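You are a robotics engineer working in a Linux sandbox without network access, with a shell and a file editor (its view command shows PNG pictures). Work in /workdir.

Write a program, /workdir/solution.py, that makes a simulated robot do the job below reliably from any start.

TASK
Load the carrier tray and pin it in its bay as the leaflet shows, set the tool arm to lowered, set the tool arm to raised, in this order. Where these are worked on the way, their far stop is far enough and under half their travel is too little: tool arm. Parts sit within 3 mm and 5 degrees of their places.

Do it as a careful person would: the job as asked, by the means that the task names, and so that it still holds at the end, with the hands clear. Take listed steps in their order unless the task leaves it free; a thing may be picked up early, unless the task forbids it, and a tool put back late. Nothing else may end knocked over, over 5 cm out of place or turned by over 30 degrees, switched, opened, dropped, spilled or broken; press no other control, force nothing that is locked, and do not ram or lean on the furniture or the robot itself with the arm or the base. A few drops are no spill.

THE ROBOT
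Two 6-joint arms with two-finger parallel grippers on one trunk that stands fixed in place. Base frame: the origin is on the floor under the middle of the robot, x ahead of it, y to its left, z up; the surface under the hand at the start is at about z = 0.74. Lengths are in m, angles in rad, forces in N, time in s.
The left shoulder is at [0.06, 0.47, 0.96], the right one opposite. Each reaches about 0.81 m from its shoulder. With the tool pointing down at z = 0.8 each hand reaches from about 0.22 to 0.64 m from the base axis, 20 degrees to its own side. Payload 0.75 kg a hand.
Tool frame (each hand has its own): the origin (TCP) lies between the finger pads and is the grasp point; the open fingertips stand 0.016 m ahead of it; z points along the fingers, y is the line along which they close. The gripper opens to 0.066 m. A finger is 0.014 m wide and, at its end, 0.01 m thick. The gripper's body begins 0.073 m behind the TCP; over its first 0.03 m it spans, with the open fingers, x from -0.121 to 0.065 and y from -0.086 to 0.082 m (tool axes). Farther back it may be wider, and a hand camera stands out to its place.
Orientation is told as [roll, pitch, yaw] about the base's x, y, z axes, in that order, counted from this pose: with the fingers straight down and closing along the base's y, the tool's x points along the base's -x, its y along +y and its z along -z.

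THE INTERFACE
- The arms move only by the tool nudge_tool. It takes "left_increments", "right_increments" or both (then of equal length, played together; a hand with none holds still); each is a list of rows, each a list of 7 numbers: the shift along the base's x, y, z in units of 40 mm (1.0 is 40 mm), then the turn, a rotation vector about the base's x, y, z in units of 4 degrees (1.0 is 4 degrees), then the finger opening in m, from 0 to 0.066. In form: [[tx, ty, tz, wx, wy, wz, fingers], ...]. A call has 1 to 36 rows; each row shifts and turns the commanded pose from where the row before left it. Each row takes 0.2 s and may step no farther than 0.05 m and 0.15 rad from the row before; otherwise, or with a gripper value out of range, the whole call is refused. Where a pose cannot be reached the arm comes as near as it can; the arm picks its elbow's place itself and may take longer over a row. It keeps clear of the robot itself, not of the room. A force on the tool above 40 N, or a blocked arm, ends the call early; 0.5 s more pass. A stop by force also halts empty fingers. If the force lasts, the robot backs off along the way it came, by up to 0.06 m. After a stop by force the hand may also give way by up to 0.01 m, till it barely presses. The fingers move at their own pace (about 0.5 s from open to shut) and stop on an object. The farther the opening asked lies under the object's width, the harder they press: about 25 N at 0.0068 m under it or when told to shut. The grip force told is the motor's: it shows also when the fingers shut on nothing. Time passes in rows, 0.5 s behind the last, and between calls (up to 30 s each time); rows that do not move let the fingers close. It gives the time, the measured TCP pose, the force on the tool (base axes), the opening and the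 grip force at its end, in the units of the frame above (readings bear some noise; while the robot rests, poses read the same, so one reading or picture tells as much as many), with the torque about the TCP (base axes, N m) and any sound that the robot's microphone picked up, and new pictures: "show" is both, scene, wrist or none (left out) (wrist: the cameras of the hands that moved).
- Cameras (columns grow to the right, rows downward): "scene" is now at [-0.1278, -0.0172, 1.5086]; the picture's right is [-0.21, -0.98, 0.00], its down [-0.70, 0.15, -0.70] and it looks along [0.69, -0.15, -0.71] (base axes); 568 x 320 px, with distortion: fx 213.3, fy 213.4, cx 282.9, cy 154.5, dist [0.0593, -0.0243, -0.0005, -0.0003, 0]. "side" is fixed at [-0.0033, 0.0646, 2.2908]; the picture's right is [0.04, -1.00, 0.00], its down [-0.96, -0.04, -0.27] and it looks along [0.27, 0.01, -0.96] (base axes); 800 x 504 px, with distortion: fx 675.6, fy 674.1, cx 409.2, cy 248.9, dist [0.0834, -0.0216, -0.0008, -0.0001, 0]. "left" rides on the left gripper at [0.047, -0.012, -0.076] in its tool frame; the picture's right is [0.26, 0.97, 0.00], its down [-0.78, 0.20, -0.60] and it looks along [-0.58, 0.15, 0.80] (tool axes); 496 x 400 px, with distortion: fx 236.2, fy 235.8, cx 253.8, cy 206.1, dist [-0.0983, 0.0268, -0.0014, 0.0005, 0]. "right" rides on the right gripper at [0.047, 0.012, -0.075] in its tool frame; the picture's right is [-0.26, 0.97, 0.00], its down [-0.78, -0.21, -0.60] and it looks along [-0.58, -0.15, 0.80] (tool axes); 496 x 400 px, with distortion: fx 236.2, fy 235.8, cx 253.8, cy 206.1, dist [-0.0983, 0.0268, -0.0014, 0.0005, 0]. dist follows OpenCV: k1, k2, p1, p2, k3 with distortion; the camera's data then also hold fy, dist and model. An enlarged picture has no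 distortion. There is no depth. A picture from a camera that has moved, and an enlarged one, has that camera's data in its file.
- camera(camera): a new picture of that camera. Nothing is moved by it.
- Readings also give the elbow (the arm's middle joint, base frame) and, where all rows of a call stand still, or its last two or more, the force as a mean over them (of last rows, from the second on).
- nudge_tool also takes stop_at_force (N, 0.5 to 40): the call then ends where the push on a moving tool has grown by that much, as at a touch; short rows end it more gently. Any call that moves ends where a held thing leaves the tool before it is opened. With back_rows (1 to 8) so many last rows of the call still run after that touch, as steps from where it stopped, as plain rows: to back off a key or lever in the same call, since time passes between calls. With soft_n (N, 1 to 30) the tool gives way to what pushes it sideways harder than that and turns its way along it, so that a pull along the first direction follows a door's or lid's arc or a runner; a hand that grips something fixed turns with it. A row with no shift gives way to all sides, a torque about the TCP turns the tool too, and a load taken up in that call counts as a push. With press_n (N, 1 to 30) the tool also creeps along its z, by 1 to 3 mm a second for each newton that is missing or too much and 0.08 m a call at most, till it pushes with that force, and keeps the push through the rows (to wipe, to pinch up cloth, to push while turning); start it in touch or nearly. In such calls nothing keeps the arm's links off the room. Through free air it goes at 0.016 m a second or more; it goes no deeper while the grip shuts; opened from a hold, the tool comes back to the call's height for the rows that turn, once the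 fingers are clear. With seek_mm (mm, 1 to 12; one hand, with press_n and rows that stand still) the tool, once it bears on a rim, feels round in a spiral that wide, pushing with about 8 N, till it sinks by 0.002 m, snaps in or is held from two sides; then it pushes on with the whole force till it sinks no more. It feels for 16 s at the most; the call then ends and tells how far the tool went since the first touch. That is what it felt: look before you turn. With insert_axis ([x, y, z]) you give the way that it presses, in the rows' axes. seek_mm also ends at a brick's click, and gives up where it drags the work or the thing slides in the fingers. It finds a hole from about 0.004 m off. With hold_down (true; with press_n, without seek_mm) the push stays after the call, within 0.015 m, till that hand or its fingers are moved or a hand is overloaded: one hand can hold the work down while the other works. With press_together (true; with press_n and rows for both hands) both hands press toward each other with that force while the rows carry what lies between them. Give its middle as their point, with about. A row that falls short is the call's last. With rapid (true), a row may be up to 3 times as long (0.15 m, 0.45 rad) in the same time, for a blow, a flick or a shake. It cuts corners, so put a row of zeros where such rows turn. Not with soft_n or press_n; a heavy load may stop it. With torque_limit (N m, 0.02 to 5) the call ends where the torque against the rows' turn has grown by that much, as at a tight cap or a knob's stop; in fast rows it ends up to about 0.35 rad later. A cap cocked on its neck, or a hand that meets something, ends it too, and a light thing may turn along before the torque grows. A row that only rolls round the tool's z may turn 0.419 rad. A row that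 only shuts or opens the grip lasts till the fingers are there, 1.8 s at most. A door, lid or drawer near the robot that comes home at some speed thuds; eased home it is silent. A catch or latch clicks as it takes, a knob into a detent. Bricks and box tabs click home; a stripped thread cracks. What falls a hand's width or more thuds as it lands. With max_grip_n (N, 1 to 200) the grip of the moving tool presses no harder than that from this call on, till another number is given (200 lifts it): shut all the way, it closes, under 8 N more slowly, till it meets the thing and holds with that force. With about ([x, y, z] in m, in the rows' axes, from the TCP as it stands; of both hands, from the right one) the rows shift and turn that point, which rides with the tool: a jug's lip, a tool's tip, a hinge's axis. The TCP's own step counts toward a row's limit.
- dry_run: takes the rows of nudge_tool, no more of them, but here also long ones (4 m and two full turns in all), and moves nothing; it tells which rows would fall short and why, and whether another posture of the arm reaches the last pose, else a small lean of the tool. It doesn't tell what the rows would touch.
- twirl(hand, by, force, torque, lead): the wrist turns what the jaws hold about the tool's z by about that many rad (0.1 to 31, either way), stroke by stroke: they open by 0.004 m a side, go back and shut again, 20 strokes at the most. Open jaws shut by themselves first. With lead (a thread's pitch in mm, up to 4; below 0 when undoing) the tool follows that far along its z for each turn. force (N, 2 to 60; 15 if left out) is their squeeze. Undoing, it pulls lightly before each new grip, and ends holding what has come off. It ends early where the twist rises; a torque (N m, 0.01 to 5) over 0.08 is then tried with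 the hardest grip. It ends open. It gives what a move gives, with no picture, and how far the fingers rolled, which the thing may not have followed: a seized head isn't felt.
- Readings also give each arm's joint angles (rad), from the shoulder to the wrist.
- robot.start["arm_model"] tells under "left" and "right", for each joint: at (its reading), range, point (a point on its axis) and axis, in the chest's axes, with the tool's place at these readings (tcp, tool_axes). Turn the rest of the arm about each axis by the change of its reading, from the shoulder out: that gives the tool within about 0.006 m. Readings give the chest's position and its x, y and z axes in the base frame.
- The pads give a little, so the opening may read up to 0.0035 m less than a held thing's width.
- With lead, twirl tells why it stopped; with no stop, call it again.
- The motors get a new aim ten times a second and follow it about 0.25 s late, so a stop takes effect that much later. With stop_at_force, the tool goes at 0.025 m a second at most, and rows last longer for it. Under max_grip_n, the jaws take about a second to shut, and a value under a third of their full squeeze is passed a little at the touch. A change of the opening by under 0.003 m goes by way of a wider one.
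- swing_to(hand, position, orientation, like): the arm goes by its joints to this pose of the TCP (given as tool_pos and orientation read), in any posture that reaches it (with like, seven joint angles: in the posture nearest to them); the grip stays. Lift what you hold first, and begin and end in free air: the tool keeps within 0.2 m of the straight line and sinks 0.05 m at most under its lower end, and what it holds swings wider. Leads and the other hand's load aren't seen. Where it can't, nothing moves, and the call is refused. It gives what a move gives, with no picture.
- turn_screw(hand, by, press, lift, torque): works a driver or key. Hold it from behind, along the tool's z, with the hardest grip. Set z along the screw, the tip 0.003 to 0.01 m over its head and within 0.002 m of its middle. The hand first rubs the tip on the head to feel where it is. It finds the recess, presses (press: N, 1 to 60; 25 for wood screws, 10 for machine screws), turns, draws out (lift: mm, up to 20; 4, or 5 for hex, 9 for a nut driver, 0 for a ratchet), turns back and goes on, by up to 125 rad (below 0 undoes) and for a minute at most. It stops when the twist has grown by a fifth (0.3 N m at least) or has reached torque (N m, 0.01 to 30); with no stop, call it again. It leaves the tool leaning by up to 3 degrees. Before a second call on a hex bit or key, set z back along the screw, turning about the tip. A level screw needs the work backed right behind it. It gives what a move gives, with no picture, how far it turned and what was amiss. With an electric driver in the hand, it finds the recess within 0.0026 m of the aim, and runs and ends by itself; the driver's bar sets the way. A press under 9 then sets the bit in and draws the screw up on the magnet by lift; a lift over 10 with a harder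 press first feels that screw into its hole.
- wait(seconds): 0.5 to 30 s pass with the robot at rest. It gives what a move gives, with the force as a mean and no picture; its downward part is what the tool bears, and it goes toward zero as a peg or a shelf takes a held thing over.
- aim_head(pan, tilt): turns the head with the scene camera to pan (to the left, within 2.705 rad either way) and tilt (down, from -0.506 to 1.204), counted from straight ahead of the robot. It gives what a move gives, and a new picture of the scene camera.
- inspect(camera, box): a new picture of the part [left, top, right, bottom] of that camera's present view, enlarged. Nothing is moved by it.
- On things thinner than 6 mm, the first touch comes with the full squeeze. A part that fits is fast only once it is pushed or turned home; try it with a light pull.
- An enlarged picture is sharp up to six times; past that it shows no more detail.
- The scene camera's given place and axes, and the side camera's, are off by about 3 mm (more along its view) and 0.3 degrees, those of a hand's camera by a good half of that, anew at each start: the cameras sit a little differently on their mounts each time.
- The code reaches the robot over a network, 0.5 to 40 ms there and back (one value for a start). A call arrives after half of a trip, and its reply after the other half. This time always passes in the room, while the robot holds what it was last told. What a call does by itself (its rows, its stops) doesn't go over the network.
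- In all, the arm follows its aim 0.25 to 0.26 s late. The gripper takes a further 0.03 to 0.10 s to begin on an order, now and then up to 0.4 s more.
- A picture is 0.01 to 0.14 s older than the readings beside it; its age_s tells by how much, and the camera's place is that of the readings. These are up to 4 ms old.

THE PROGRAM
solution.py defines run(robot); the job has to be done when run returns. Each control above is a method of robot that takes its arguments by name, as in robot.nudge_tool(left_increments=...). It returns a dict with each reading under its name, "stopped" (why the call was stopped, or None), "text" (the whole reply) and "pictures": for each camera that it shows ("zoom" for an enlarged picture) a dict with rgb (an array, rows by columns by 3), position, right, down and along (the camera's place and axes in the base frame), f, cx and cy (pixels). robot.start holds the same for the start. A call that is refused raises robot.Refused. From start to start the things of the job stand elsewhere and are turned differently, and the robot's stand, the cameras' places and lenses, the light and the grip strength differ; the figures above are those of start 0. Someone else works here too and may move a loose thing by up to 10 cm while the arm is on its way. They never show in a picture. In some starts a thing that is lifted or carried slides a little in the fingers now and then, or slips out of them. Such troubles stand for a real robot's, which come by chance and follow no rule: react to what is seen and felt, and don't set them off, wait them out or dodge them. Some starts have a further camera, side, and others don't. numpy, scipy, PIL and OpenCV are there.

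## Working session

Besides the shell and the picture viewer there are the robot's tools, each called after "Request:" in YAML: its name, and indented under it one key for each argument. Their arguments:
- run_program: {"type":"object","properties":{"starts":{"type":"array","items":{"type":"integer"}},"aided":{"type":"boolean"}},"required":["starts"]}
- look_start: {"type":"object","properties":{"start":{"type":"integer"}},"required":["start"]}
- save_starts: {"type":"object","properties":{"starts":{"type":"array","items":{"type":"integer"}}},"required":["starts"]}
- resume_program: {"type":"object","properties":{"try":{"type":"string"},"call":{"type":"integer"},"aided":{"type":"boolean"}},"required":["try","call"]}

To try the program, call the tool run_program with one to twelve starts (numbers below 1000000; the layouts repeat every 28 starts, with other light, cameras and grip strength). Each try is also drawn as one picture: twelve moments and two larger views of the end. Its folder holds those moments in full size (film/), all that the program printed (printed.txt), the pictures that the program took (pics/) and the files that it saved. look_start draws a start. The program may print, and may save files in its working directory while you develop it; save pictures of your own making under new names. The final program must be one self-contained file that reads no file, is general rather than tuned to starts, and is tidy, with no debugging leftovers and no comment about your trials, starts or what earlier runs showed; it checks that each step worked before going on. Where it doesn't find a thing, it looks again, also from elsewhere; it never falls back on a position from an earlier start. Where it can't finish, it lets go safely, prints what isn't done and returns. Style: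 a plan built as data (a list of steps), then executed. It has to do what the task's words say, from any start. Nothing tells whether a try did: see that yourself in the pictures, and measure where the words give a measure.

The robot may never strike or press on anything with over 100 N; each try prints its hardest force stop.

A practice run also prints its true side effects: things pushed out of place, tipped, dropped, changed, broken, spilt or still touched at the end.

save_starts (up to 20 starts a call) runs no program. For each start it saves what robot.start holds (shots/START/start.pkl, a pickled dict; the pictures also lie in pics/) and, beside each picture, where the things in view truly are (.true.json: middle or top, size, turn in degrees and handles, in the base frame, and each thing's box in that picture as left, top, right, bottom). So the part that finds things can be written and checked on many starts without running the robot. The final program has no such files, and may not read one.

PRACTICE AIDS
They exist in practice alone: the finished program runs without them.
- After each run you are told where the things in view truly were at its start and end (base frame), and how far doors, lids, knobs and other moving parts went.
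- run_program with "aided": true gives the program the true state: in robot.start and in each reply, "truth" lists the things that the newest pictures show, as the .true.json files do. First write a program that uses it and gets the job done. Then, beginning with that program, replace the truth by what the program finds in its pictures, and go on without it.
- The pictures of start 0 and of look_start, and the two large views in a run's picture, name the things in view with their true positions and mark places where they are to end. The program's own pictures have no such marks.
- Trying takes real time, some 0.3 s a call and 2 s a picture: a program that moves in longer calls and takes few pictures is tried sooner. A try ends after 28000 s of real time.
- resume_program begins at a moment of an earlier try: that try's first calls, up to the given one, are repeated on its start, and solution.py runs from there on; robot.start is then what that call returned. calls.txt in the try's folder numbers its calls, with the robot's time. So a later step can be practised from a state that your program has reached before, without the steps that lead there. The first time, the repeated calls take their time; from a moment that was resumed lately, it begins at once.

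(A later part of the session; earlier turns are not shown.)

```bash
cd /workdir && cat src/e_room.py
```

```text
# ---------------------------------------------------------------- the things, and room to move among them

BENCH = 0.74
BENCH_FRONT = -0.3                              # along the bay's y
PLATE = 0.010                                   # the bay's plate over the bench
TRAY_TOP, TONGUE, SEAT, PIN_SEAT = 0.024, 0.010, 0.012, -0.009      # heights over the tray's foot
BITE = 0.016                                    # from the tool's origin to its fingertips
STAND_OFF = 0.055                               # a grasp is looked at from this far back


def blocks(*spans):
    """Boxes from rows of (x0, x1, y0, y1, z0, z1) in mm, each as a frame and half its sizes."""
    return [(pose(span.mean(1)), (span[:, 1] - span[:, 0]) / 2) for span in np.reshape(spans, (-1, 3, 2)) * MM]


def placed(frame, boxes):
    return [(frame @ centre, half) for centre, half in boxes]


def solids_of(boxes):
    return [Solid(corners(-half, half)).at(centre) for centre, half in boxes]


def clearance(boxes, centres, radii):
    """The least distance between the boxes and each set of balls."""
    frames, halves = np.array([inverse(centre) for centre, _ in boxes], np.float32), np.array([half for _, half in boxes], np.float32)
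    flat, beyond = centres.reshape(-1, 3).astype(np.float32), 0
    for axis in range(3):
        beyond = beyond + np.maximum(np.abs(flat @ frames[:, axis, :3].T + frames[:, axis, 3]) - halves[:, axis], 0) ** 2
    return (np.sqrt(beyond.min(1)).reshape(centres.shape[:-1]) - radii).min(-1)


@dataclass(eq=False)
class Grasp:
    frame: np.ndarray       # the tool's pose in the thing's frame
    width: float            # the thing's width between the fingers
    opening: float
    cost: float
    fine: bool = False      # whether it is fit for putting the thing in its final place
    retreat: np.ndarray = None      # the way off the thing, in its frame; straight back along the fingers if not given

    def back(self, share=1.0):
        """The tool's pose in the thing's frame, so far along the way off it."""
        return pose(share * (-STAND_OFF * self.frame[:3, 2] if self.retreat is None else self.retreat)) @ self.frame


def grasp_at(centre, closing, tilt, bite):
    """Fingertips so far past a point, closing along this heading; a positive tilt leans the hand to its camera's side."""
    return (pose(np.array(centre) * MM) @ spin(EZ, (closing - 90) * DEG) @ pose(rotation=POINTING_DOWN)
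            @ spin(EY, -tilt * DEG) @ shift(z=bite * MM - BITE))


def both_ways(*angles):
    return sorted({sign * angle for angle in angles for sign in (1, -1)})


def coil_grasps():
    """By the ring's faces, by its edges, by the ends of the bar and by its sides. Tilts past 60 degrees serve a lying coil."""
    for closing, tilt, bite in itertools.product((0, 180), both_ways(0, 15, 30, 45, 55, 65, 85, 105), (9, 4, 1)):
        yield Grasp(grasp_at((19.6, 0, 53.5), closing, tilt, bite), 0.0065, 0.022,
                    min(abs(tilt - 10), 60) / 30 + (9 - bite) / 4 + (tilt < 0), bite == 9 and 0 <= tilt <= 30)
    for closing, tilt in itertools.product((90, 270), both_ways(0, 15, 30, 45, 55, 65)):
        yield Grasp(grasp_at((19.6, 0, 53.5), closing, tilt, 7), 0.017, 0.034, 1.5 + abs(tilt - 10) / 30)
    for closing, tilt in itertools.product((0, 180), both_ways(20, 30, 40, 50, 60, 85, 100)):
        yield Grasp(grasp_at((0, 0, 6), closing, tilt, 1 if abs(tilt) > 60 else -1), 0.046, 0.06, 3.5)
    for side, end, tilt in itertools.product((1, -1), (1, -1), (30, 40, 50, 60)):
        if end < 0 or tilt > 30:
            yield Grasp(grasp_at((13 * end, 0, 7), 180 - 90 * side, -side * end * tilt, 0), 0.0076, 0.022, 3.0)


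def pin_grasps():
    for closing, tilt in itertools.product(range(0, 360, 30), both_ways(0, 15, 30, 45)):
        yield Grasp(grasp_at((0, 0, 31), closing, tilt, 8), 0.02, 0.036, abs(tilt - 25) / 25, tilt >= 15)
    for closing, tilt in itertools.product((0, 180), both_ways(45, 55, 70, 90, 110)):
        yield Grasp(grasp_at((0, 0, 30), closing, tilt, 3), 0.02, 0.036, 1.5, tilt in (45, 55))


def knob_grasps():
    for closing, tilt in itertools.product((90, 270), both_ways(0, 10, 20, 30, 40)):
        yield Grasp(grasp_at((0, -97, 23), closing, tilt, 9), 0.0295, 0.046, abs(tilt) / 20, True)


def sliding_grasps():
    """Grasps of the knob that can be left without rising into the tool arm's head."""
    for grasp, side in itertools.product(knob_grasps(), (1, -1)):
        if side * grasp.frame[0, 2] < 0.01:
            yield replace(grasp, retreat=np.array([0.04 * side, 0, 0.01]))
    for closing, tilt in itertools.product((0, 180), (0, -10, -20, -30)):
        yield Grasp(grasp_at((0, -97, 25), closing, tilt, 7), 0.0175, 0.036, 0.5, True, np.array([0, -0.04, 0.02]))


def handle_grasps():
    for (centre, along), tilt, yaw, flip in itertools.product((((169.5, 0, 198), 90), ((140, -28.6, 198), 0)),
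                                                              range(-90, 91, 15), (0, 20, -20, 40, -40), (0, np.pi)):
        frame = grasp_at(centre, along + 90, 0, 16) @ spin(EX, tilt * DEG) @ spin(EY, yaw * DEG) @ spin(EZ, flip)
        yield Grasp(frame @ shift(z=0.002), 0.0136, 0.036, abs(yaw) / 25 + (90 - abs(tilt)) / 90, True)


@dataclass(eq=False)
class Kind:
    name: str
    shape: Shape            # for measuring
    sketch: Shape           # fewer points, for searching
    boxes: list             # what it fills
    balls: list = ()        # (x, y, z, radius) in mm: what it fills while it is carried
    grasps: list = ()
    marks: list = ()        # points that tell whether it is in its place; the first lies in its most striking part
    rests: list = ()        # the ways in which it can stand or lie on a level surface, each in all its headings
    colour: int = ANY       # of that part


def resting(mark, height, angle, step=6):
    """A thing that is tipped by an angle and raised by a height, in all headings round one of its points."""
    rest = shift(z=height * MM) @ spin(EX, angle * DEG)
    return spin(EZ, np.arange(0, 360, step) * DEG) @ pose(carry(rest, mark) * (-1, -1, 0)) @ rest


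COIL_BALLS = [(x, 0, z, 7) for x in (-18, -6, 6, 18) for z in (7, 20, 35)] + [(19.6, 0, 56, 11)]
COIL_MARKS = np.array([(19.6, 0, 52.5), (-23, 0, 0), (23, 0, 0)]) * MM
RING = np.array([(19.6, y, z) for y in (-5.5, 5.5) for z in (47.5, 52.5, 57.5)] + [(19.6, y, 62) for y in (-3.9, 0, 3.9)]) * MM
COILS = {colour: Kind(f"{name} coil", coil_shape(colour, 2), coil_shape(colour, 5),
                      blocks((16, 23, -9, 9, 38, 67), (-23, 23, -4, 4, 0, 41)), COIL_BALLS, list(coil_grasps()), COIL_MARKS,
                      [resting(COIL_MARKS[0], *way) for way in ((0, 0), (3.8, 85), (3.8, -85))], colour)
         for colour, name in ((RED, "red"), (DARK, "black"), (BLUE, "blue"))}
PIN_MARKS = np.array([(0, 0, 31), (0, 0, 0)]) * MM
PIN = Kind("pin", pin_shape(1.5), pin_shape(3), blocks((-10, 10, -10, 10, 19, 41), (-4, 4, -4, 4, 0, 19)),
           [(0, 0, 5, 5), (0, 0, 24, 12), (0, 0, 34, 12)], list(pin_grasps()), PIN_MARKS,
           [resting(PIN_MARKS[0], 0, 0, 360), resting(PIN_MARKS[0], 10, 90)], RED)
TRAY = Kind("tray", tray_shape(3.5), tray_shape(14),
            blocks((-9, 9, -112, -82, 10, 36), (-98, 98, -46, 46, 0, 24), (-18, 18, -160, -46, 0, 10)),
            [(x, y, 12, 12) for x in np.linspace(-88, 88, 9) for y in (-36, -12, 12, 36)]
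            + [(x, y, 9, 9) for x in (-10, 10) for y in range(-152, -50, 20)], list(knob_grasps()),
            np.array([(0, -141.6, 0), (-98, 46, 0), (98, 46, 0)]) * MM)
HEAD = Kind("tool arm", head_shape(4), head_shape(10),
            blocks((102, 177, -36, 36, 191, 205), (-72, 102, -36, 36, 191, 203), (-65, 99, -33, 33, 184, 191), (-37, 37, -26, 26, 203, 229),
                   *((x + 15, x + 24, y - 4.5, y + 4.5, 164, 184) for x, y in POCKETS)),
            grasps=list(handle_grasps()))
BAY = Kind("bay", bay_shape(5), bay_shape(14),
           blocks((-119, 119, -248, 62, 0, 10), (-113, -99, -80, 58, 10, 23), (99, 113, -80, 58, 10, 23), (-113, 113, 47, 58, 10, 23),
                  (-68, 68, 62, 160, 0, 18), (-207, -158, -233, -200, 0, 16)))
TOWER = blocks((-40, 40, 85, 130, 0, 370), (-46, 46, -40, 130, 298, 370), (-72, -46, -36, 36, 298, 370), (-22, 32, -22, 30, 203, 495))
RACK = Kind("rack", rack_shape(4), rack_shape(12), blocks((-70, 70, -68, 68, 0, 21)))
LEAFLET = Kind("leaflet", leaflet_shape(8), leaflet_shape(20), blocks((-212, 212, -3, 308, -70, 3)))
SURROUNDINGS = blocks((-75, 1500, -1500, 1500, 500, 740), (-300, 165, -600, 600, 500, 840), (-300, 60, -300, 300, 840, 1700),
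                      (-30, 150, 380, 560, 840, 1010), (-30, 150, -560, -380, 840, 1010))
UNSURVEYED = blocks((0, 900, -900, 900, 740, 820))
BACK_OF_BENCH = blocks((-900, 900, 260, 900, 0, 700), (345, 900, 150, 260, 0, 135))


@dataclass(eq=False)
class Thing:
    kind: Kind
    frame: np.ndarray
    score: float = 1.0
    checked: bool = False       # whether a hand's camera has seen it
    snug: bool = False          # whether it sits in one of the tray's sockets

    @property
    def boxes(self):
        return placed(self.frame, self.kind.boxes)

    @property
    def corners(self):
        return np.vstack([carry(centre, corners(-half, half)) for centre, half in self.boxes])

    @property
    def mark(self):
        return carry(self.frame, self.kind.marks[0])

    @property
    def upright(self):
        return lean(self.frame) < 0.3

    @property
    def doubtful(self):
        return not self.checked and (self.score < 0.72 or not self.upright)

    def off(self, frame):
        """How far it lies from this pose."""
        return np.linalg.norm(carry(self.frame, self.kind.marks) - carry(frame, self.kind.marks), axis=1).max()

    @property
    def middle(self):
        return carry(self.frame, self.kind.shape.middle)


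def carried(balls, frame):
    balls = np.array(balls, float) * MM
    return np.c_[carry(frame, balls[:, :3]), balls[:, 3]]


def strain(joints):
    """How awkward postures are; infinite for those out of range."""
    room = np.minimum(joints - LOWEST, HIGHEST - joints)
    costs = (np.maximum(1 - room / (0.3, 0.2, 0.4, 0.2, 0.35, 0.2), 0) ** 2).sum(-1) + 0.15 * np.abs(joints[..., 3])
    return np.where((room > 0).all(-1), costs, np.inf)


def efforts(arms, frames, grasps, lift, boxes=None):
    """What it costs each arm to take or leave a thing at each pose by each grasp; infinite where it can't be done."""
    tools = np.asarray(frames)[:, None, None] @ np.array([[grasp.back(share) for share in (0, 0.5, 1, 0)] for grasp in grasps])
    tools[:, :, -1, 2, 3] += lift
    table = []
    for arm in arms:
        joints = arm.solve(tools)
        costs = np.where(np.ptp(joints, axis=-2).max(-1) < 0.9, strain(joints).max(-1), np.inf)
        able = np.isfinite(costs)
        if boxes and able.any():
            openings = np.array([[grasp.opening] for grasp in grasps])[np.nonzero(able)[1]]
            gaps = clearance(boxes, *arm.balls(joints[able], openings)).min(-1)
            costs[able] += np.where(gaps > 0.0012, np.maximum(0.012 - gaps, 0) / 0.005, np.inf)
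        table.append(costs + [grasp.cost / 2 for grasp in grasps])
    return np.array(table)


class Router:
    """Finds ways through the air for an arm with what it carries."""

    def __init__(self, arm, boxes, opening, extra=()):
        self.arm, self.boxes, self.opening, self.extra = arm, boxes, opening, extra

    def gaps(self, path):
        return clearance(self.boxes, *self.arm.balls(np.asarray(path), self.opening, self.extra))

    def cost(self, path, least):
        """A way's length, plus a charge for passing low or near things; infinite if it comes nearer than the least."""
        steps = np.linalg.norm(np.diff(path, axis=0) * LEVERS, axis=1)
        if not steps.max() < 0.05:
            return np.inf
        centres, radii = self.arm.balls(path, self.opening, self.extra)
        gaps, height = clearance(self.boxes, centres, radii), (centres[..., 2] - radii).min(-1) - BENCH
        charge = 30 * np.maximum(1 - gaps / 0.03, 0) ** 2 + 4 * np.clip((0.095 - height) / 0.02, 0, 1)
        return np.inf if gaps.min() < least else steps @ (1 + charge[1:])

    def retreats(self, joints):
        tool = self.arm.frames(joints)[1]
        moves = [(0, 0, 0.04), (0, 0, 0.09), (0, 0, 0.16), (-0.07, 0, 0.015), (-0.08, 0, 0.08), (-0.16, 0, 0.08), (0, 0.08, 0.03),
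                 (0, -0.08, 0.03), (-0.1, 0.12 * self.arm.side, 0.14), -0.06 * tool[:3, 2], -0.13 * tool[:3, 2]]
        return [joints] + [other for other in self.arm.solve(pose(np.array(moves)) @ tool) if np.abs(other - joints).max() < 1.2]

    def by_joints(self, start, goal):
        """The cheapest way of a few legs, each straight in the joints, or None."""
        def length(a, b):
            return np.linalg.norm((b - a) * LEVERS)

        def leg(a, b):
            return np.linspace(a, b, int(length(a, b) / 0.007) + 2)

        def leg_cost(a, b):
            key = a.tobytes() + b.tobytes()
            if key not in known:
                known[key] = self.cost(leg(a, b), least)
            return known[key]

        if np.isnan([start, goal]).any():
            return None
        known, least = {}, min(0.004, self.gaps([start, goal]).min() - 0.001)
        hub = postures(self.arm.side, pose((0.27, 0.26 * self.arm.side, 0.98), POINTING_DOWN))
        hub[5] = (start[5] + goal[5]) / 2
        ways = [[start, a, *middle, b, goal] for a in self.retreats(start) for b in self.retreats(goal) for middle in ([], [hub])]
        bounds = [leg_cost(*way[:2]) + sum(map(length, way[1:-2], way[2:-1])) + leg_cost(*way[-2:]) for way in ways]
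        best, lowest = None, np.inf
        for k in np.argsort(bounds)[:80]:
            if bounds[k] + 0.1 < lowest:
                cost = sum(map(leg_cost, ways[k], ways[k][1:]))
                best, lowest = (ways[k], cost) if cost < lowest else (best, lowest)
        return best and np.vstack([leg(a, b) for a, b in zip(best, best[1:])])

    def level(self, start, goal, hold):
        """The cheapest way that keeps the load level and at one height between two of its poses, or None."""
        def way(middle, angle, share):
            stops = np.array([(*start[:2, 3], 0), (*middle, share * angle), (*goal[:2, 3], angle)])
            steps = np.vstack([np.linspace(a, b, int(np.linalg.norm((b - a) * (1, 1, 0.2)) / 0.006) + 2) for a, b in zip(stops, stops[1:])])
            frames = pose(np.c_[steps[:, :2], np.full(len(steps), goal[2, 3])]) @ spin(EZ, heading(start) + steps[:, 2])
            return self.arm.solve(frames @ inverse(hold))

        short = heading(inverse(start) @ goal)
        middles = [start[:2, 3], goal[:2, 3], *((start[:2, 3] + goal[:2, 3]) / 2 + grid((-0.12, 0.13), (-0.12, 0.13), 0.08)[:, :2])]
        ways = [way(*choice) for choice in itertools.product(middles, (short, short - np.copysign(2 * np.pi, short)), (0, 0.5, 1))]
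        costs = [self.cost(path, 0.003) if np.isfinite(strain(path)).all() else np.inf for path in ways]
        return ways[np.argmin(costs)] if np.isfinite(min(costs)) else None

    def paced(self, path, fastest):
        """Picks a posture for each row, closer together near things and near the ends."""
        run = np.r_[0, np.linalg.norm(np.diff(path, axis=0) * LEVERS, axis=1).cumsum()]
        pace = np.minimum(0.008 + 0.5 * self.gaps(path).clip(0), 0.008 + 0.5 * np.minimum(run, run[-1] - run)).clip(0, fastest)
        rows = np.r_[0, (np.diff(run) / pace[1:]).cumsum()]
        marks = np.linspace(0, rows[-1], int(rows[-1]) + 2)[1:]
        return np.array([np.interp(marks, rows, column) for column in path.T]).T
```

```bash
cd /workdir && cat src/f_know.py
```

```text
# ---------------------------------------------------------------- what is known of the room

LEVEL = (0.02, 0.02, 0.003, 0.02, 0.02, 0.2)        # slack of a thing that stands on a known surface
FLAT = (0.02, 0.02, 0.0001, 0.002, 0.002, 0.2)
FREE = (0.03, 0.03, 0.03, 0.15, 0.15, 0.15)
NEAR = (0.004, 0.004, 0.004, 0.05, 0.05, 0.08)
STANDING, LYING = (0.01, 0.01, 0.004, 0.03, 0.03, 0.2), (0.01, 0.01, 0.006, 0.2, 0.2, 0.2)
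SOCKETED = (0.002, 0.002, 0.005, 0.08, 0.08, 0.05)
BROAD, NARROW = (10, 8, 6, 4, 3, 2, 2), (5, 3, 2, 2)
HEAD_ERRORS = np.r_[[0.004] * 3, [0.006] * 3]
ARM_ERRORS = np.r_[0.025, 0.02, 0.02, [0.055] * 3, [0.008] * 3, [0.002] * 3, [0.0035] * 3]
RING_MARKS = [(x, y) for y in (195.6, 138.7) for x in (-119.0, -43.5, 32.2)]    # on the leaflet, pocket by pocket
PINNED = shift(y=-0.1416, z=PIN_SEAT)      # the pin's pose in the tray's frame


def colour_at(view, points):
    layers = np.median(view.sample(view.layers, points), axis=0)
    return RED if layers[RED] > 0.2 else BLUE if layers[BLUE] > 0.25 else DARK


def seat(pocket, turned=False):
    """A coil's pose in a pocket, in the tray's frame."""
    return shift(*np.array(POCKETS[pocket]) * MM, SEAT) @ spin(EZ, np.pi * turned)


@dataclass
class Sighting:
    """A landmark as one of the cameras saw it."""
    eye: object
    state: np.ndarray       # what the camera's pose is reckoned from
    thing: Thing
    seen: np.ndarray        # the landmark's pose in the camera's frame
    weights: np.ndarray

    def misfit(self, errors, frame):
        expected, middle = inverse(self.eye.camera(self.state, errors)) @ frame, self.thing.kind.shape.middle
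        return self.weights @ np.r_[carry(expected, middle) - carry(self.seen, middle), turn_of(expected @ inverse(self.seen))]


class Room:
    def __init__(self, robot):
        self.head, self.arms = Head(robot), [Arm(robot, "left"), Arm(robot, "right")]
        self.bay = self.rack = self.leaflet = self.tool_arm = self.tray = None
        self.parts = []         # the coils and the pin
        self.order = []         # for each pocket, the kind of coil and its pose in the tray's frame
        self.voids = []         # places where a part was looked for in vain
        self.sightings, self.surveys = [], 0

    def things(self, without):
        return [thing for thing in (self.bay, self.rack, self.leaflet, self.tool_arm, self.tray, *self.parts)
                if thing and thing not in without]

    def boxes(self, *without):
        """All that an arm has to keep clear of."""
        fixed = SURROUNDINGS + placed(self.bay.frame, TOWER + BACK_OF_BENCH) + ([] if self.surveys else UNSURVEYED)
        return fixed + [box for thing in self.things(without) for box in thing.boxes]

    def obstacles(self, thing):
        """All that an arm has to keep clear of while it moves a thing."""
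        return self.boxes(thing, *(self.riders() if thing is self.tray else ()))

    def screens(self, *without):
        """All that may hide something from a camera. The bay's plate lies under the things and is left out."""
        solids = [solid.at(thing.frame) for thing in self.things(without)
                  for solid in thing.kind.shape.solids[thing is self.bay:]]
        return solids + (solids_of(placed(self.bay.frame, TOWER)) if self.bay else [])

    def on_surface(self, spots):
        """The spots, each set on top of what lies there: the bench, the bay's plate, the rack or the tray."""
        spots = np.c_[spots[:, :2], np.full(len(spots), BENCH)]
        for centre, half in (self.bay.boxes[0], self.rack.boxes[0], self.tray.boxes[1]):
            inside = (np.abs(carry(inverse(centre), spots)[:, :2]) < half[:2]).all(1)
            spots[inside, 2] = centre[2, 3] + half[2]
        return spots

    def sunk(self, kind, frame):
        """Whether a part in this pose would reach into what it ought to rest on."""
        feet = carry(frame, 0.6 * kind.marks[1:])
        return (self.on_surface(feet) - feet)[:, 2].max() > 0.006

    def riders(self):
        """The parts that are in the tray."""
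        return [part for part in self.parts if clearance(self.tray.boxes[1:2], part.frame[None, :3, 3], 0) < 0.002]

    def occupant(self, kind, local):
        frame = self.tray.frame @ local
        return next((part for part in self.parts if part.kind is kind and part.off(frame) < 0.003), None)

    def seated(self):
        """The coils that sit as the leaflet shows."""
        return [coil for coil in itertools.starmap(self.occupant, self.order) if coil]

    def pinned(self):
        return self.occupant(PIN, PINNED)

    def loose(self):
        in_place = self.seated() + [self.pinned()]
        return [part for part in self.parts if part not in in_place]

    def move_tray(self, frame):
        for part in self.riders():
            part.frame = frame @ inverse(self.tray.frame) @ part.frame
        self.tray.frame = frame

    # -- the cameras' errors

    def note(self, eye, state, thing, match):
        camera = eye.camera(state, eye.errors)
        axes = np.kron(np.eye(2), camera[:3, :3].T)
        sight = np.r_[carry(inverse(camera) @ match.frame, thing.kind.shape.middle), 0, 0, 0]
        doubt = 4 * axes @ match.doubt @ axes.T + np.diag(np.repeat([0.0006, 0.0035], 3) ** 2) + 0.005 ** 2 * np.outer(sight, sight)
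        self.sightings.append(Sighting(eye, state, thing, inverse(camera) @ match.frame, np.linalg.inv(np.linalg.cholesky(doubt))))

    def adjust(self):
        """Finds the errors of the arms and cameras, and the landmarks' places, that best explain all sightings."""
        eyes, landmarks = [self.head, *self.arms], list(dict.fromkeys(sighting.thing for sighting in self.sightings))
        scales = np.r_[HEAD_ERRORS, ARM_ERRORS, ARM_ERRORS, np.tile([0.05, 0.05, 0.2], len(landmarks))]

        def unpack(values):
            *errors, moves = np.split(values * scales, (6, 21, 36))
            return dict(zip(eyes, errors)), {thing: thing.frame @ shift(x, y) @ spin(EZ, angle)
                                             for thing, (x, y, angle) in zip(landmarks, moves.reshape(-1, 3))}

        def misfits(values):
            errors, frames = unpack(values)
            return np.concatenate([values] + [each.misfit(errors[each.eye], frames[each.thing]) for each in self.sightings])

        start = np.r_[np.concatenate([eye.errors for eye in eyes]), np.zeros(3 * len(landmarks))] / scales
        errors, frames = unpack(least_squares(misfits, start, loss="soft_l1", f_scale=2.5, ftol=1e-3, max_nfev=12).x)
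        for eye in eyes:
            eye.errors = errors[eye]
        for thing in landmarks:
            thing.frame = frames[thing]

    # -- large things, by the scene camera

    def locate(self, kind, attitudes, spots):
        """Searches the overview for a thing and measures it in an enlarged picture. None if it isn't seen."""
        overview = self.head.overview
        frames = overview.search(kind.sketch, attitudes, spots, 1.0, 6, 0.03)
        for rough in sorted((overview.fit(kind.sketch, frame, LEVEL, (3, 2, 2)) for frame in frames), key=lambda m: -m.score)[:3]:
            thing = Thing(kind, rough.frame)
            view = self.head.look(thing.middle + 1.15 * (thing.corners - thing.middle)).among(self.screens(self.tray, *self.parts))
            match = view.fit(kind.shape, rough.frame, LEVEL, BROAD[2:])
            if match.score > 0.55 and match.seen > 0.5:
                thing.frame = match.frame
                return thing, view
        return None, None

    def landmark(self, kind, attitudes, spots):
        thing, view = self.locate(kind, attitudes, spots)
        if thing:
            self.note(self.head, self.head.told, thing, view.fit(kind.shape, thing.frame, FREE, NARROW))
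            thing.frame = levelled(thing.frame, BENCH)
        return thing

    def find_fixtures(self):
        self.bay = self.bay or self.landmark(BAY, spin(EZ, np.arange(-110, -69, 5) * DEG), grid((0.35, 0.75), (-0.35, 0.35), 0.005, BENCH))
        if not self.bay:
            raise Trouble("the bay isn't in sight")
        self.rack = self.rack or self.landmark(RACK, spin(EZ, heading(self.bay.frame) + np.arange(-10, 11, 5) * DEG),
                                               grid((0.22, 0.7), (-0.6, 0.6), 0.004, BENCH))
        self.tool_arm = Thing(HEAD, self.bay.frame)
        if not self.rack:
            raise Trouble("the rack isn't in sight")

    def read_leaflet(self):
        attitudes = spin(EZ, np.arange(-126, -53, 4) * DEG) @ spin(EX, 60 * DEG)
        self.leaflet, view = self.locate(LEAFLET, attitudes, grid((0.45, 0.85), (-0.65, 0.65), 0.006, BENCH))
        if not self.leaflet:
            raise Trouble("the leaflet isn't in sight")

        def patch(x, y):
            return carry(self.leaflet.frame, np.array([(x + a, y + b, 0) for a in (-3, 0, 3) for b in (-14, -12, 12, 14)]) * MM)

        order = []
        for pocket, (x, y) in enumerate(RING_MARKS):
            ends = [patch(x, y), patch(x - 49, y)]
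            lights = [np.median(view.sample(view.layers[..., BRIGHT], end)) for end in ends]
            if abs(lights[0] - lights[1]) < 0.2:
                raise Trouble("a ring on the leaflet can't be made out")
            turned = lights[1] < lights[0]
            order.append((COILS[colour_at(view, ends[int(turned)])], seat(pocket, turned)))
        self.order = order

    def tray_level(self, frame):
        """The height at which the tray rests in this place."""
        plate, half = self.bay.boxes[0]
        return BENCH + PLATE * (np.abs(carry(inverse(plate) @ frame, (0, -0.01, 0)))[:2] < half[:2]).all()

    def find_tray(self):
        spots = grid((0.2, 0.72), (-0.6, 0.7), 0.007, BENCH + 0.003)
        overview = self.head.overview
        cream = cv2.dilate(overview.stands_out(CREAM, 61), np.ones((5, 5)))
        tray, view = self.locate(TRAY, spin(EZ, np.arange(0, 360, 6) * DEG), spots[overview.sample(cream, spots + TRAY_TOP * EZ) > 0.12])
        if not tray:
            raise Trouble("the tray isn't in sight")
        level = self.tray_level(tray.frame)
        frame = view.fit(TRAY.shape, tray.frame, FLAT, BROAD[2:], prior=levelled(tray.frame, level)).frame
        self.tray = self.tray or Thing(TRAY, frame)
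        self.move_tray(levelled(frame, level))
        return view

    # -- coils and pin

    @staticmethod
    def identify(view, kind, frame, slack):
        """Fits a part near this pose. A coil counts for nothing if its ring has another colour."""
        match = view.fit(kind.sketch, frame, slack, (5, 4, 3))
        if match.score > 0.4:
            match = view.fit(kind.shape, match.frame, slack, (3, 2, 2), prior=frame)
        right = kind is PIN or colour_at(view, carry(match.frame, RING)) == kind.colour
        askew = np.linalg.norm(match.frame[2, :3] - frame[2, :3])
        return Thing(kind, match.frame, right * match.score * min(1.0, match.seen / 0.45) - 0.3 * max(askew - 0.05, 0))

    def snap(self, part, local):
        """If a part is seen in the socket at this pose in the tray's frame, the socket tells its pose better than the picture."""
        frame, middle = self.tray.frame @ local, part.kind.shape.middle
        part.snug = (np.abs(carry(inverse(frame) @ part.frame, middle) - middle) < (0.0035, 0.0035, 0.004)).all()
        part.frame = frame if part.snug else part.frame
        return part

    def candidates(self, view, spots):
        """All that looks like a coil or the pin, over these spots or in the tray's pockets."""
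        spots, found = self.on_surface(spots), []
        spots = spots[view.holds(view.project(spots), -20)]
        if not len(spots):
            return found
        view = view.among(self.screens(*self.parts))
        scale = view.focal[0] / np.linalg.norm(np.median(spots, axis=0) - view.frame[:3, 3]) * MM       # pixels a mm
        for kind in (*COILS.values(), PIN):
            striking = cv2.dilate(view.stands_out(kind.colour, int(35 * scale) | 1), np.ones((int(4 * scale) | 1,) * 2))
            for attitudes in kind.rests:
                likely = spots[view.sample(striking, spots + carry(attitudes[0], kind.marks[0])) > 0.3]
                slack = STANDING if lean(attitudes[0]) < 0.1 else LYING
                frames = view.search(kind.sketch, attitudes, likely, 1.7 * scale, 10 if kind.colour == DARK else 5, 0.012)
                found += [self.identify(view, kind, frame, slack) for frame in frames if not self.sunk(kind, frame)]
        sockets = [(kind, seat(pocket, turned)) for kind in COILS.values() for pocket in range(len(POCKETS)) for turned in (False, True)]
        for kind, local in sockets + [(PIN, PINNED)]:
            frame = self.tray.frame @ local
            if np.linalg.norm((spots - carry(frame, kind.marks[0]))[:, :2], axis=1).min() < 0.005:
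                found.append(self.snap(self.identify(view, kind, frame, SOCKETED), local))
        return found

    def lacking(self, parts):
        """The kinds of part that the job needs beyond these."""
        needed = [kind for kind, _ in self.order] + [PIN]
        known = [part.kind for part in parts] + [arm.load.kind for arm in self.arms if arm.load]
        return [kind for kind in dict.fromkeys(needed) if known.count(kind) < needed.count(kind)]

    def adopt(self, found, eye, kept=()):
        """Takes the best finds for the parts, leaving out those that merely read the same edges in another way."""
        def merit(part):
            voids = sum(np.linalg.norm(part.middle - void) < 0.012 for void in self.voids)
            return part.score + 0.1 * part.upright + 0.1 * part.snug + 0.2 * part.checked - 0.1 * voids * part.doubtful

        self.parts = list(kept)
        for part in sorted(found, key=merit, reverse=True):
            if merit(part) < 0.55 or (part.kind not in self.lacking(self.parts) and part.score < 0.8):
                continue
            points = carry(part.frame, part.kind.sketch.outline(carry(inverse(part.frame), eye))[0])
            solids = solids_of([(centre, half + 0.0015) for other in self.parts for centre, half in other.boxes])
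            if hidden(solids, eye + 1.3 * (points - eye), eye).mean() < 0.45:
                self.parts.append(part)

    def unchanged(self, view, part):
        """Whether a picture leaves it likely that a part is still where it was."""
        match = view.among(self.screens(part)).fit(part.kind.shape, part.frame, NEAR, NARROW)
        return match.seen < 0.25 or (match.score > 0.55 - 0.15 * part.snug and part.off(match.frame) < 0.007)

    def survey(self):
        """Finds the tray and the parts with the scene camera, tile by tile. The arms have to be out of its way."""
        @cache
        def view_of(tile):
            within = spots[tiles == tile]
            return self.head.look(corners(within.min(0) - (0.03, 0.03, 0), within.max(0) + (0.03, 0.03, 0.06)))

        self.find_tray()
        spots = grid((0.18, 0.74), (-0.66, 0.62), 0.0025, BENCH)
        local = carry(inverse(self.bay.frame), spots)
        spots = spots[(local[:, 1] > BENCH_FRONT) & (local[:, 1] < 0.16)]
        tiles = np.floor((spots[:, :2] - spots[:, :2].min(0)) / (0.24, 0.33)) @ (100, 1)
        self.parts = [part for part in self.parts if self.unchanged(view_of(tiles[np.linalg.norm(spots - part.mark, axis=1).argmin()]), part)]
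        if self.lacking(self.parts):
            found = [part for tile in np.unique(tiles) for part in self.candidates(view_of(tile), spots[tiles == tile])]
            self.adopt(found + [part for part in self.parts if part.checked], self.head.told[:3, 3])
        self.surveys += 1

    def revise(self, view, point, radius, sought=None):
        """Takes the parts round a point from a picture of a hand's camera. Of the old ones only the sought one is given up."""
        spots = point + grid((-radius, radius), (-radius, radius), 0.0025)
        found = [part for part in self.candidates(view, spots[np.linalg.norm(spots - point, axis=1) < radius]) if part.score > 0.58]
        inside = [part for part in self.parts if part is sought or (np.linalg.norm((part.mark - point)[:2]) < radius and not part.snug)]
        for part in inside:
            again = self.identify(view.among(self.screens(part)), part.kind, part.frame, STANDING if part.upright else LYING)
            found += [again] if again.score > (0.48 if part.checked or part.score > 0.7 else 0.58) else []
        for part in found:
            part.checked = True
        self.adopt(found, view.frame[:3, 3], [part for part in self.parts if part not in inside])
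        for part in inside:
            replaced = any(np.linalg.norm(other.middle - part.middle) < 0.02 for other in self.parts)
            if part is not sought and part.kind in self.lacking(self.parts) and not replaced:
                self.parts.append(part)

    def sighted(self, part):
        """What a hand's camera has found of this part's kind near its place, or None."""
        finds = [other for other in self.parts
                 if other.kind is part.kind and other.checked and np.linalg.norm(other.middle - part.middle) < 0.05]
        return min(finds, key=lambda other: other.off(part.frame), default=None)

    # -- places to be

    def viewpoints(self, arm, point, distances):
        """The postures from which an arm's camera has a clear sight of a point."""
        attitudes = np.array([spin(EZ, yaw * DEG) @ pose(rotation=POINTING_DOWN) @ spin(EY, tilt * DEG) @ spin(EX, roll * DEG)
                              for yaw in range(0, 360, 30) for tilt in (-15, 5, 25, 45) for roll in (-25, 0, 25)])
        joints = arm.solve(np.vstack([pose(point) @ attitudes @ pose(-carry(arm.mount, (0, -0.12 * far, far))) for far in distances]))
        joints = joints[strain(joints) < 0.8]
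        joints = joints[clearance(self.boxes(), *arm.balls(joints, WIDE)) > 0.015]
        eyes, solids = arm.camera(joints, arm.errors)[:, :3, 3], solids_of(placed(self.bay.frame, TOWER) + self.tool_arm.boxes + self.leaflet.boxes)
        return joints[~hidden(solids, eyes, point)]

    def free_places(self, thing, avoid):
        """Poses on the bench or the bay's plate where there is room for a thing: upright, or lying if it lies now."""
        spots = self.on_surface(carry(self.bay.frame, grid((-0.48, 0.49), (-0.25, 0.0), 0.04)))
        attitudes = [spin(EZ, np.arange(0, 360, 30) * DEG)]
        attitudes += [rest[::5] for rest in thing.kind.rests[1:] if rest[0, 2, :3] @ thing.frame[2, :3] > 0.8]
        spots = spots[spots[:, 2] < BENCH + 1.5 * PLATE]
        frames, levels = (pose(spots)[:, None] @ np.vstack(attitudes)).reshape(-1, 4, 4), spots[:, 2:].repeat(sum(map(len, attitudes)), 0)
        balls = carried(thing.kind.balls, np.eye(4))
        centres = balls[:, :3] @ frames[:, :3, :3].swapaxes(1, 2) + frames[:, None, :3, 3]
        free = clearance(self.boxes(thing, *self.riders()) + list(avoid), centres + 0.016 * EZ, balls[:, 3]) > 0.009
        for aside in corners((-0.022, -0.022), (0.022, 0.022)):
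            probes = centres.reshape(-1, 3) + (*aside, 0)
            level = self.on_surface(probes)[:, 2] - 10 * (carry(inverse(self.bay.frame), probes)[:, 1] < BENCH_FRONT)
            free &= (np.abs(level.reshape(len(frames), -1) - levels) < 0.003).all(1)
        others = [box for part in self.parts if part is not thing for box in part.boxes]
        return frames[free & (clearance(others, centres, balls[:, 3]) > 0.025 if others else True)]
```

```bash
cd /workdir && sed -n 1,330p src/g_job.py
```

```text
# ---------------------------------------------------------------- the job

LIFT, HOVER = 0.02, 0.045           # how far a thing is raised when taken, and from how high it is put in its place
TRAY_HEIGHTS = (0.026, 0.052)       # of the tray's foot over the bench while it is carried
ENTRY = shift(y=-0.135, z=PLATE)    # the tray on the plate before the guides, in the bay's frame
HOME = shift(z=PLATE)
CORRIDOR = blocks((-135, 135, -330, 60, 0, 60))
STROKE = 0.08                       # of the tool arm
GRIP_TOLERANCE = 0.0045             # between a thing's width and the fingers' gap
IN_HAND = (0.001, 0.0007, 0.002, 0.012, 0.015, 0.012)       # slack of a held thing, in the grip's axes
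ASKEW_IN_HAND = (0.003, 0.001, 0.003, 0.03, 0.1, 0.03)
UPRIGHT = (0.004, 0.004, 0.0025, 0.012, 0.012, 0.08)
ON_BENCH = (0.005, 0.005, 0.002, 0.008, 0.008, 0.04)
MOST_ACTS = 150


@dataclass
class Hop:
    """One way to move a thing: to its place, or to a resting place on the way there."""
    cost: float
    thing: Thing
    arm: Arm
    grasp: Grasp
    goal: np.ndarray
    final: bool


class Job:
    def __init__(self, robot):
        self.room = Room(robot)
        self.arms = self.room.arms
        self.achieved = set()       # steps that leave no trace in the room's state
        self.blame = Counter()      # for each arm and grasp, a charge for having failed

    # -- moving an arm

    def router(self, arm, opening, load=None, hold=None):
        extra, riders = [], self.room.riders() if load is self.room.tray else []
        for thing in [load] + riders if load else []:
            extra.append(carried(thing.kind.balls, hold @ inverse(load.frame) @ thing.frame))
        return Router(arm, self.room.boxes(load, *riders), opening, np.vstack(extra) if extra else ())

    def travel(self, arm, joints, opening=None):
        """Takes an arm through the air to a posture, once the other one is out of the way."""
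        self.withdraw(arm)
        self.route(arm, joints, opening)

    def route(self, arm, joints, opening=None):
        router = self.router(arm, max(arm.gap, opening or 0), arm.load, arm.hold)
        path = router.by_joints(arm.joints, joints)
        if path is None:
            raise Trouble(f"there is no clear way for the {arm.name} arm")
        arm.opening = opening or arm.opening
        arm.follow(router.paced(path, 0.035 if arm.load else 0.05))

    def withdraw(self, but=None):
        for arm in self.arms:
            if arm is not but and np.abs(arm.joints - arm.parked).max() > 0.15:
                self.route(arm, arm.parked)

    # -- getting to know the room

    def clear_view(self):
        for arm in self.arms:
            arm.swing(arm.parked)
        self.achieved.add("clear view")

    def gaze(self, look):
        """Looks with the head turned ahead, and to either side if that doesn't do."""
        self.withdraw()
        for pan in (0.0, 0.3, -0.3):
            self.room.head.aim(pan)
            try:
                return look()
            except Trouble:
                if pan < 0:
                    raise

    def calibrate(self, arm):
        """Looks at landmarks from several postures, to learn how far the arm's readings are off."""
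        room = self.room
        room.sightings = [each for each in room.sightings if each.eye is not arm]
        view = self.gaze(room.find_tray)
        near = min((room.tray, room.rack), key=lambda thing: np.linalg.norm(thing.middle - SHOULDER * (1, arm.side, 1)))
        if near is room.tray:
            near = replace(near)        # the tray may be moved later; its sightings stay with this place
            room.note(room.head, room.head.told, near, view.fit(TRAY.shape, near.frame, FREE, NARROW))
        visited, count = [arm.parked], 0
        for thing in (near, near, near, room.bay, near, near, room.bay, near, near, near):
            options = room.viewpoints(arm, thing.middle, (0.24, 0.3))
            if count == 7 or not len(options):
                continue
            novelty = np.linalg.norm((options[:, None] - np.array(visited)) * (1.5, 1, 1, 1, 1, 0.5), axis=2).min(1)
            visited.append(options[np.argmax(novelty - strain(options) if count else -strain(options))])
            self.travel(arm, visited[-1], WIDE)
            view = arm.look().among(room.screens(thing, room.tray if thing.kind is TRAY else thing))
            match = self.seek(view, thing, 0.07 if count < 2 else 0.03, FREE)
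            if match.score > 0.55 and match.seen > 0.4:
                room.note(arm, arm.joints, thing, match)
                room.adjust()
                count += 1
                arm.margin = 0.04 / 2 ** count
        misfits = [np.linalg.norm(each.misfit(arm.errors, each.thing.frame)) for each in room.sightings if each.eye is arm]
        if count < 5 or sorted(misfits)[-2] > 6:
            raise Trouble(f"the {arm.name} hand's pictures don't agree with each other")
        arm.margin = 0.0
        self.achieved.add(arm.name)

    @staticmethod
    def seek(view, thing, radius, slack):
        """Finds a large thing in a hand's picture, up to so far from where it is expected."""
        spots = thing.frame[:3, 3] + grid((-radius, radius), (-radius, radius), 0.003)
        attitudes = spin(EZ, heading(thing.frame) + np.arange(-9, 10, 3) * DEG)
        frames = [thing.frame] + view.search(thing.kind.sketch, attitudes, spots, 2.5, 4, 0.01)
        return max((view.fit(thing.kind.shape, frame, slack, BROAD) for frame in frames), key=lambda match: match.score * match.seen ** 0.3)

    def overlook(self, point, radius, sought=None):
        """Looks at the parts round a point from above, with the nearer hand that can."""
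        for arm in sorted(self.arms, key=lambda arm: -arm.side * point[1]):
            options = self.room.viewpoints(arm, point, (0.22, 0.27))
            if len(options) and not arm.load:
                steepness = -arm.camera(options, arm.errors)[:, 2, 2]
                self.travel(arm, options[np.argmax(steepness - strain(options))], WIDE)
                return self.room.revise(arm.look(point + corners((-radius - 0.03,) * 3, (radius + 0.03,) * 3)), point, radius, sought)

    def survey(self):
        self.gaze(self.room.survey)
        self.achieved.add("survey")

    def all_found(self):
        room = self.room
        return room.pinned() or not (room.lacking(room.parts) or any(part.doubtful for part in room.parts))

    def search(self):
        """Looks closer at doubtful parts, and with the hands' cameras all over the bench for missing ones."""
        room = self.room
        for part in [part for part in room.parts if part.doubtful]:
            self.overlook(part.middle, 0.06, part)
            if not room.sighted(part):
                room.voids.append(part.middle)
            room.parts = [other for other in room.parts if other is not part]
        for x, y in itertools.product((0, 0.2, -0.2, 0.4, -0.4), (0.02, -0.19)):
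            if room.lacking(room.parts):
                self.overlook(carry(room.bay.frame, (x, y, 0.02)), 0.15)
        if room.lacking(room.parts):
            raise Trouble(f"a {room.lacking(room.parts)[0].name} isn't in sight")

    # -- where the tray is

    def tray_in_bay(self):
        return inverse(self.room.bay.frame) @ self.room.tray.frame

    def tray_before_bay(self):
        local = self.tray_in_bay()
        return abs(local[0, 3]) < 0.012 and -0.15 < local[1, 3] < 0.008 and abs(heading(local)) < 8 * DEG

    def tray_home(self):
        room = self.room
        return room.pinned() or room.tray.off(levelled(room.bay.frame, room.tray.frame[2, 3])) < 0.005

    def in_the_way(self):
        corridor = placed(self.room.bay.frame, CORRIDOR)
        return [part for part in self.room.loose() if clearance(corridor, part.corners[None], 0)[0] < 0.001]

    # -- planning how to move a thing

    def hops(self, costs, thing, grasps, goals, final):
        return [Hop(costs[a, k, g] + self.blame[self.arms[a], grasps[g]], thing, self.arms[a], grasps[g], goals[k], final)
                for a, k, g in np.argwhere(np.isfinite(costs))]

    def direct_hops(self, thing, goals):
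        grasps, boxes = [grasp for grasp in thing.kind.grasps if grasp.fine], self.room.obstacles(thing)
        costs = efforts(self.arms, [thing.frame], grasps, LIFT, boxes) + efforts(self.arms, goals, grasps, HOVER, boxes)
        return self.hops(costs, thing, grasps, goals, True)

    def relay_hops(self, thing, goals, avoid=()):
        """Ways to a resting place from which the thing is easier to bring to one of the goals."""
        def onward(costs, places):
            fine = costs + [0 if grasp.fine else np.inf for grasp in grasps]
            far = np.linalg.norm(places[:, :3, 3] - goals[0][:3, 3], axis=1)
            raising = costs + [0 if lean(grasp.frame) > 120 * DEG else np.inf for grasp in grasps]
            return np.min([(fine + give).min((0, 2)), 10 + 20 * far + fine.min((0, 2)), 12 + 20 * far + raising.min((0, 2))], axis=0)

        grasps, places, boxes = thing.kind.grasps, self.room.free_places(thing, avoid), self.room.obstacles(thing)
        take = efforts(self.arms, [thing.frame], grasps, LIFT, boxes)
        if not len(places) or not np.isfinite(take).any():
            return []
        useful = sorted({*np.argsort(take[:, 0], 1)[:, :14].ravel(), *(k for k, grasp in enumerate(grasps) if grasp.fine or abs(lean(grasp.frame) / DEG - 130) < 6)})
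        grasps, take = [grasps[k] for k in useful], take[..., useful]
        give = efforts(self.arms, goals, grasps, HOVER, boxes).min(1, keepdims=True)
        rough = efforts(self.arms, places, grasps, LIFT)
        places = places[np.argsort((take + rough).min((0, 2)) + onward(rough, places))[:60]]
        rest = efforts(self.arms, places, grasps, LIFT, boxes)
        moved = np.linalg.norm(places[:, :3, 3] - thing.frame[:3, 3], axis=1)
        return self.hops(take + rest + (3 + onward(rest, places) + moved)[:, None], thing, grasps, places, False)

    @staticmethod
    def tray_way(router, start, goal, hold):
        """The lowest level way for the tray, or None."""
        ways = (router.level(start, levelled(goal, BENCH + height), hold) for height in TRAY_HEIGHTS)
        return next((way for way in ways if way is not None), None)

    def open_hop(self, hops):
        """The cheapest of the hops for which there is a way to the thing and on with it, or None."""
        failed = []
        for hop in sorted(hops, key=lambda hop: hop.cost):
            arm, grasp, thing, hold = hop.arm, hop.grasp, hop.thing, inverse(hop.grasp.frame)
            if len(failed) > 10 or failed.count((arm, grasp, thing)) > 1:
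                continue
            loaded = self.router(arm, grasp.width, thing, hold)
            if thing is self.room.tray:
                way = self.tray_way(loaded, thing.frame, hop.goal, hold)
            else:
                ends = np.array([shift(z=LIFT) @ thing.frame, shift(z=HOVER if hop.final else LIFT) @ hop.goal])
                way = loaded.by_joints(*arm.solve(ends @ grasp.frame))
            if way is not None and self.router(arm, grasp.opening).by_joints(arm.joints, arm.solve(thing.frame @ grasp.back())) is not None:
                return hop
            failed.append((arm, grasp, thing))
        return None

    def choose(self, errands, avoid=()):
        """The best hop for any of these things, each with its goals."""
        direct = [hop for thing, goals in errands for hop in self.direct_hops(thing, goals)]
        hop = self.open_hop([hop for hop in direct if hop.cost < 4.5])
        for thing, goals in errands:
            hop = hop or self.open_hop([hop for hop in direct if hop.thing is thing] + self.relay_hops(thing, goals, avoid))
        if not hop:
            raise Trouble(f"there is no way to get at the {errands[0][0].kind.name}")
        return hop

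    # -- measuring with a hand's camera

    def measure(self, view, arm, thing, slack, prior=None):
        view, prior = view.among(self.room.screens(thing)), thing.frame if prior is None else prior
        rough = view.fit(thing.kind.shape, thing.frame, slack, BROAD, prior, arm.grip_axes).frame
        match = view.settle(thing.kind.shape, [thing.frame, rough], slack, arm.grip_axes, prior)
        if match.score < 0.45:
            raise Trouble(f"the {thing.kind.name} isn't where it was")
        return match.frame

    def measure_part(self, arm, part):
        view = arm.look(part.middle + 1.3 * (part.corners - part.middle))
        if part.upright and not part.snug:
            part.frame = self.measure(view, arm, part, UPRIGHT, levelled(part.frame, self.room.on_surface(part.frame[None, :3, 3])[0, 2]))
        else:
            part.frame = self.measure(view, arm, part, NEAR)

    def measure_tray(self, view, arm):
        room, tray = self.room, self.room.tray
        held = [solid.at(arm.tool @ arm.hold) for solid in arm.load.kind.shape.solids] if arm.load else []
        view, prior = view.among(held + room.screens(tray)), levelled(tray.frame, room.tray_level(tray.frame))
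        match = view.fit(TRAY.shape, tray.frame, ON_BENCH, BROAD, prior)
        if match.score < 0.66:
            rivals = [view.fit(TRAY.shape, pose(aside) @ prior, ON_BENCH, BROAD) for aside in grid((-0.006, 0.007), (-0.006, 0.007), 0.006)]
            match = max(rivals + [replace(match, score=match.score + 0.03)], key=lambda match: match.score)
        if match.score < 0.55:
            raise Trouble("the tray isn't where it was")
        room.move_tray(match.frame)

    def measure_hold(self, view, arm):
        """Finds how the load sits in the fingers, in which it may have sunk or tipped. What can't be seen is taken to have stayed."""
        kind, frame, axes = arm.load.kind, arm.tool @ arm.hold, arm.grip_axes
        if abs(arm.gap - arm.grasp.width) > GRIP_TOLERANCE:
            raise Trouble(f"the {kind.name} is no longer held as it was")
        view = view.among(self.room.screens(arm.load))
        fits = [(view.fit(kind.shape, shift(z=-sunk) @ frame, IN_HAND, (4, 3, 2, 2), axes=axes), 14 * sunk) for sunk in (0, 0.003, 0.006)]
        fits += [(view.fit(kind.shape, pose(aside * axes[:, 0]) @ frame, IN_HAND, (3, 2, 2), frame, axes), 0.02) for aside in (-MM, MM)]
        match = max(fits, key=lambda fit: fit[0].score - fit[1])[0]
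        if match.score < 0.55:
            slips = [shift(z=-sunk) @ arm.tool @ shift(z=0.01) @ spin(EY, angle * DEG) @ shift(z=-0.01) @ arm.hold
                     for sunk in (0, 0.005, 0.01) for angle in both_ways(0, 4, 8, 13, 19)]
            other = view.settle(kind.shape, slips, ASKEW_IN_HAND, axes)
            match = other if other.score > max(0.62, match.score + 0.15) else match
        if match.score > 0.5 and match.seen > 0.25:
            arm.hold = inverse(arm.tool) @ match.frame
        elif match.score < 0.3 and match.seen > 0.5:
            raise Trouble(f"the {kind.name} can't be made out in the fingers")

    # -- taking and leaving

    @staticmethod
    def close_in(arm, start, goal):
        arm.go(start, goal, pace=0.005)
        arm.approach(goal, 0.005 * unit((goal - start)[:3, 3]), [(0, 0, 0.01)], 0.0014)

    def clasp(self, arm, grasp, thing):
        arm.grip(0.0, 0.0)
        arm.grasp = grasp
        if abs(arm.gap - grasp.width) > GRIP_TOLERANCE:
            self.let_go(arm)
            raise Trouble(f"the fingers didn't close on the {thing.kind.name}")
        arm.load, arm.hold = thing, inverse(arm.tool) @ thing.frame

    def take(self, hop):
        """Grips a thing after two looks at it. Gives False if it was found so far off that a new plan is needed."""
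        room, arm, grasp, thing = self.room, hop.arm, hop.grasp, hop.thing
        self.travel(arm, arm.solve(thing.frame @ grasp.back()), grasp.opening)
        view, expected = arm.look(), thing.frame
        if thing is room.tray:
            self.measure_tray(view, arm)
        else:
            room.revise(view, thing.mark, 0.03, thing)
            thing = room.sighted(thing)
            if not thing:
                room.voids.append(hop.thing.middle)
                raise Trouble(f"the {hop.thing.kind.name} isn't where it was")
        if thing.kind is PIN:       # it looks the same from all sides, so its heading is kept
            thing.frame = thing.frame @ spin(EZ, heading(inverse(thing.frame) @ expected))
        if thing.off(expected) > 0.02 or not np.isfinite(efforts([arm], [thing.frame], [grasp], 0.0, room.obstacles(thing))).all():
            return False
        arm.go(thing.frame @ grasp.back(), thing.frame @ grasp.back(0.5))
        if thing is room.tray:
            self.measure_tray(arm.look(), arm)
        else:
            self.measure_part(arm, thing)
        self.close_in(arm, thing.frame @ grasp.back(0.5), thing.frame @ grasp.frame)
        self.clasp(arm, grasp, thing)
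        room.parts, thing.snug = [part for part in room.parts if part is not thing], False
        return True

    def let_go(self, arm, frame=None):
        """Opens the fingers and backs off. The load is left at this pose, or else where it hangs."""
        thing, grasp = arm.load, arm.grasp
        if thing and frame is None:
            frame = arm.tool @ arm.hold
        arm.relax()
        arm.load = None
        if thing is self.room.tray:
```

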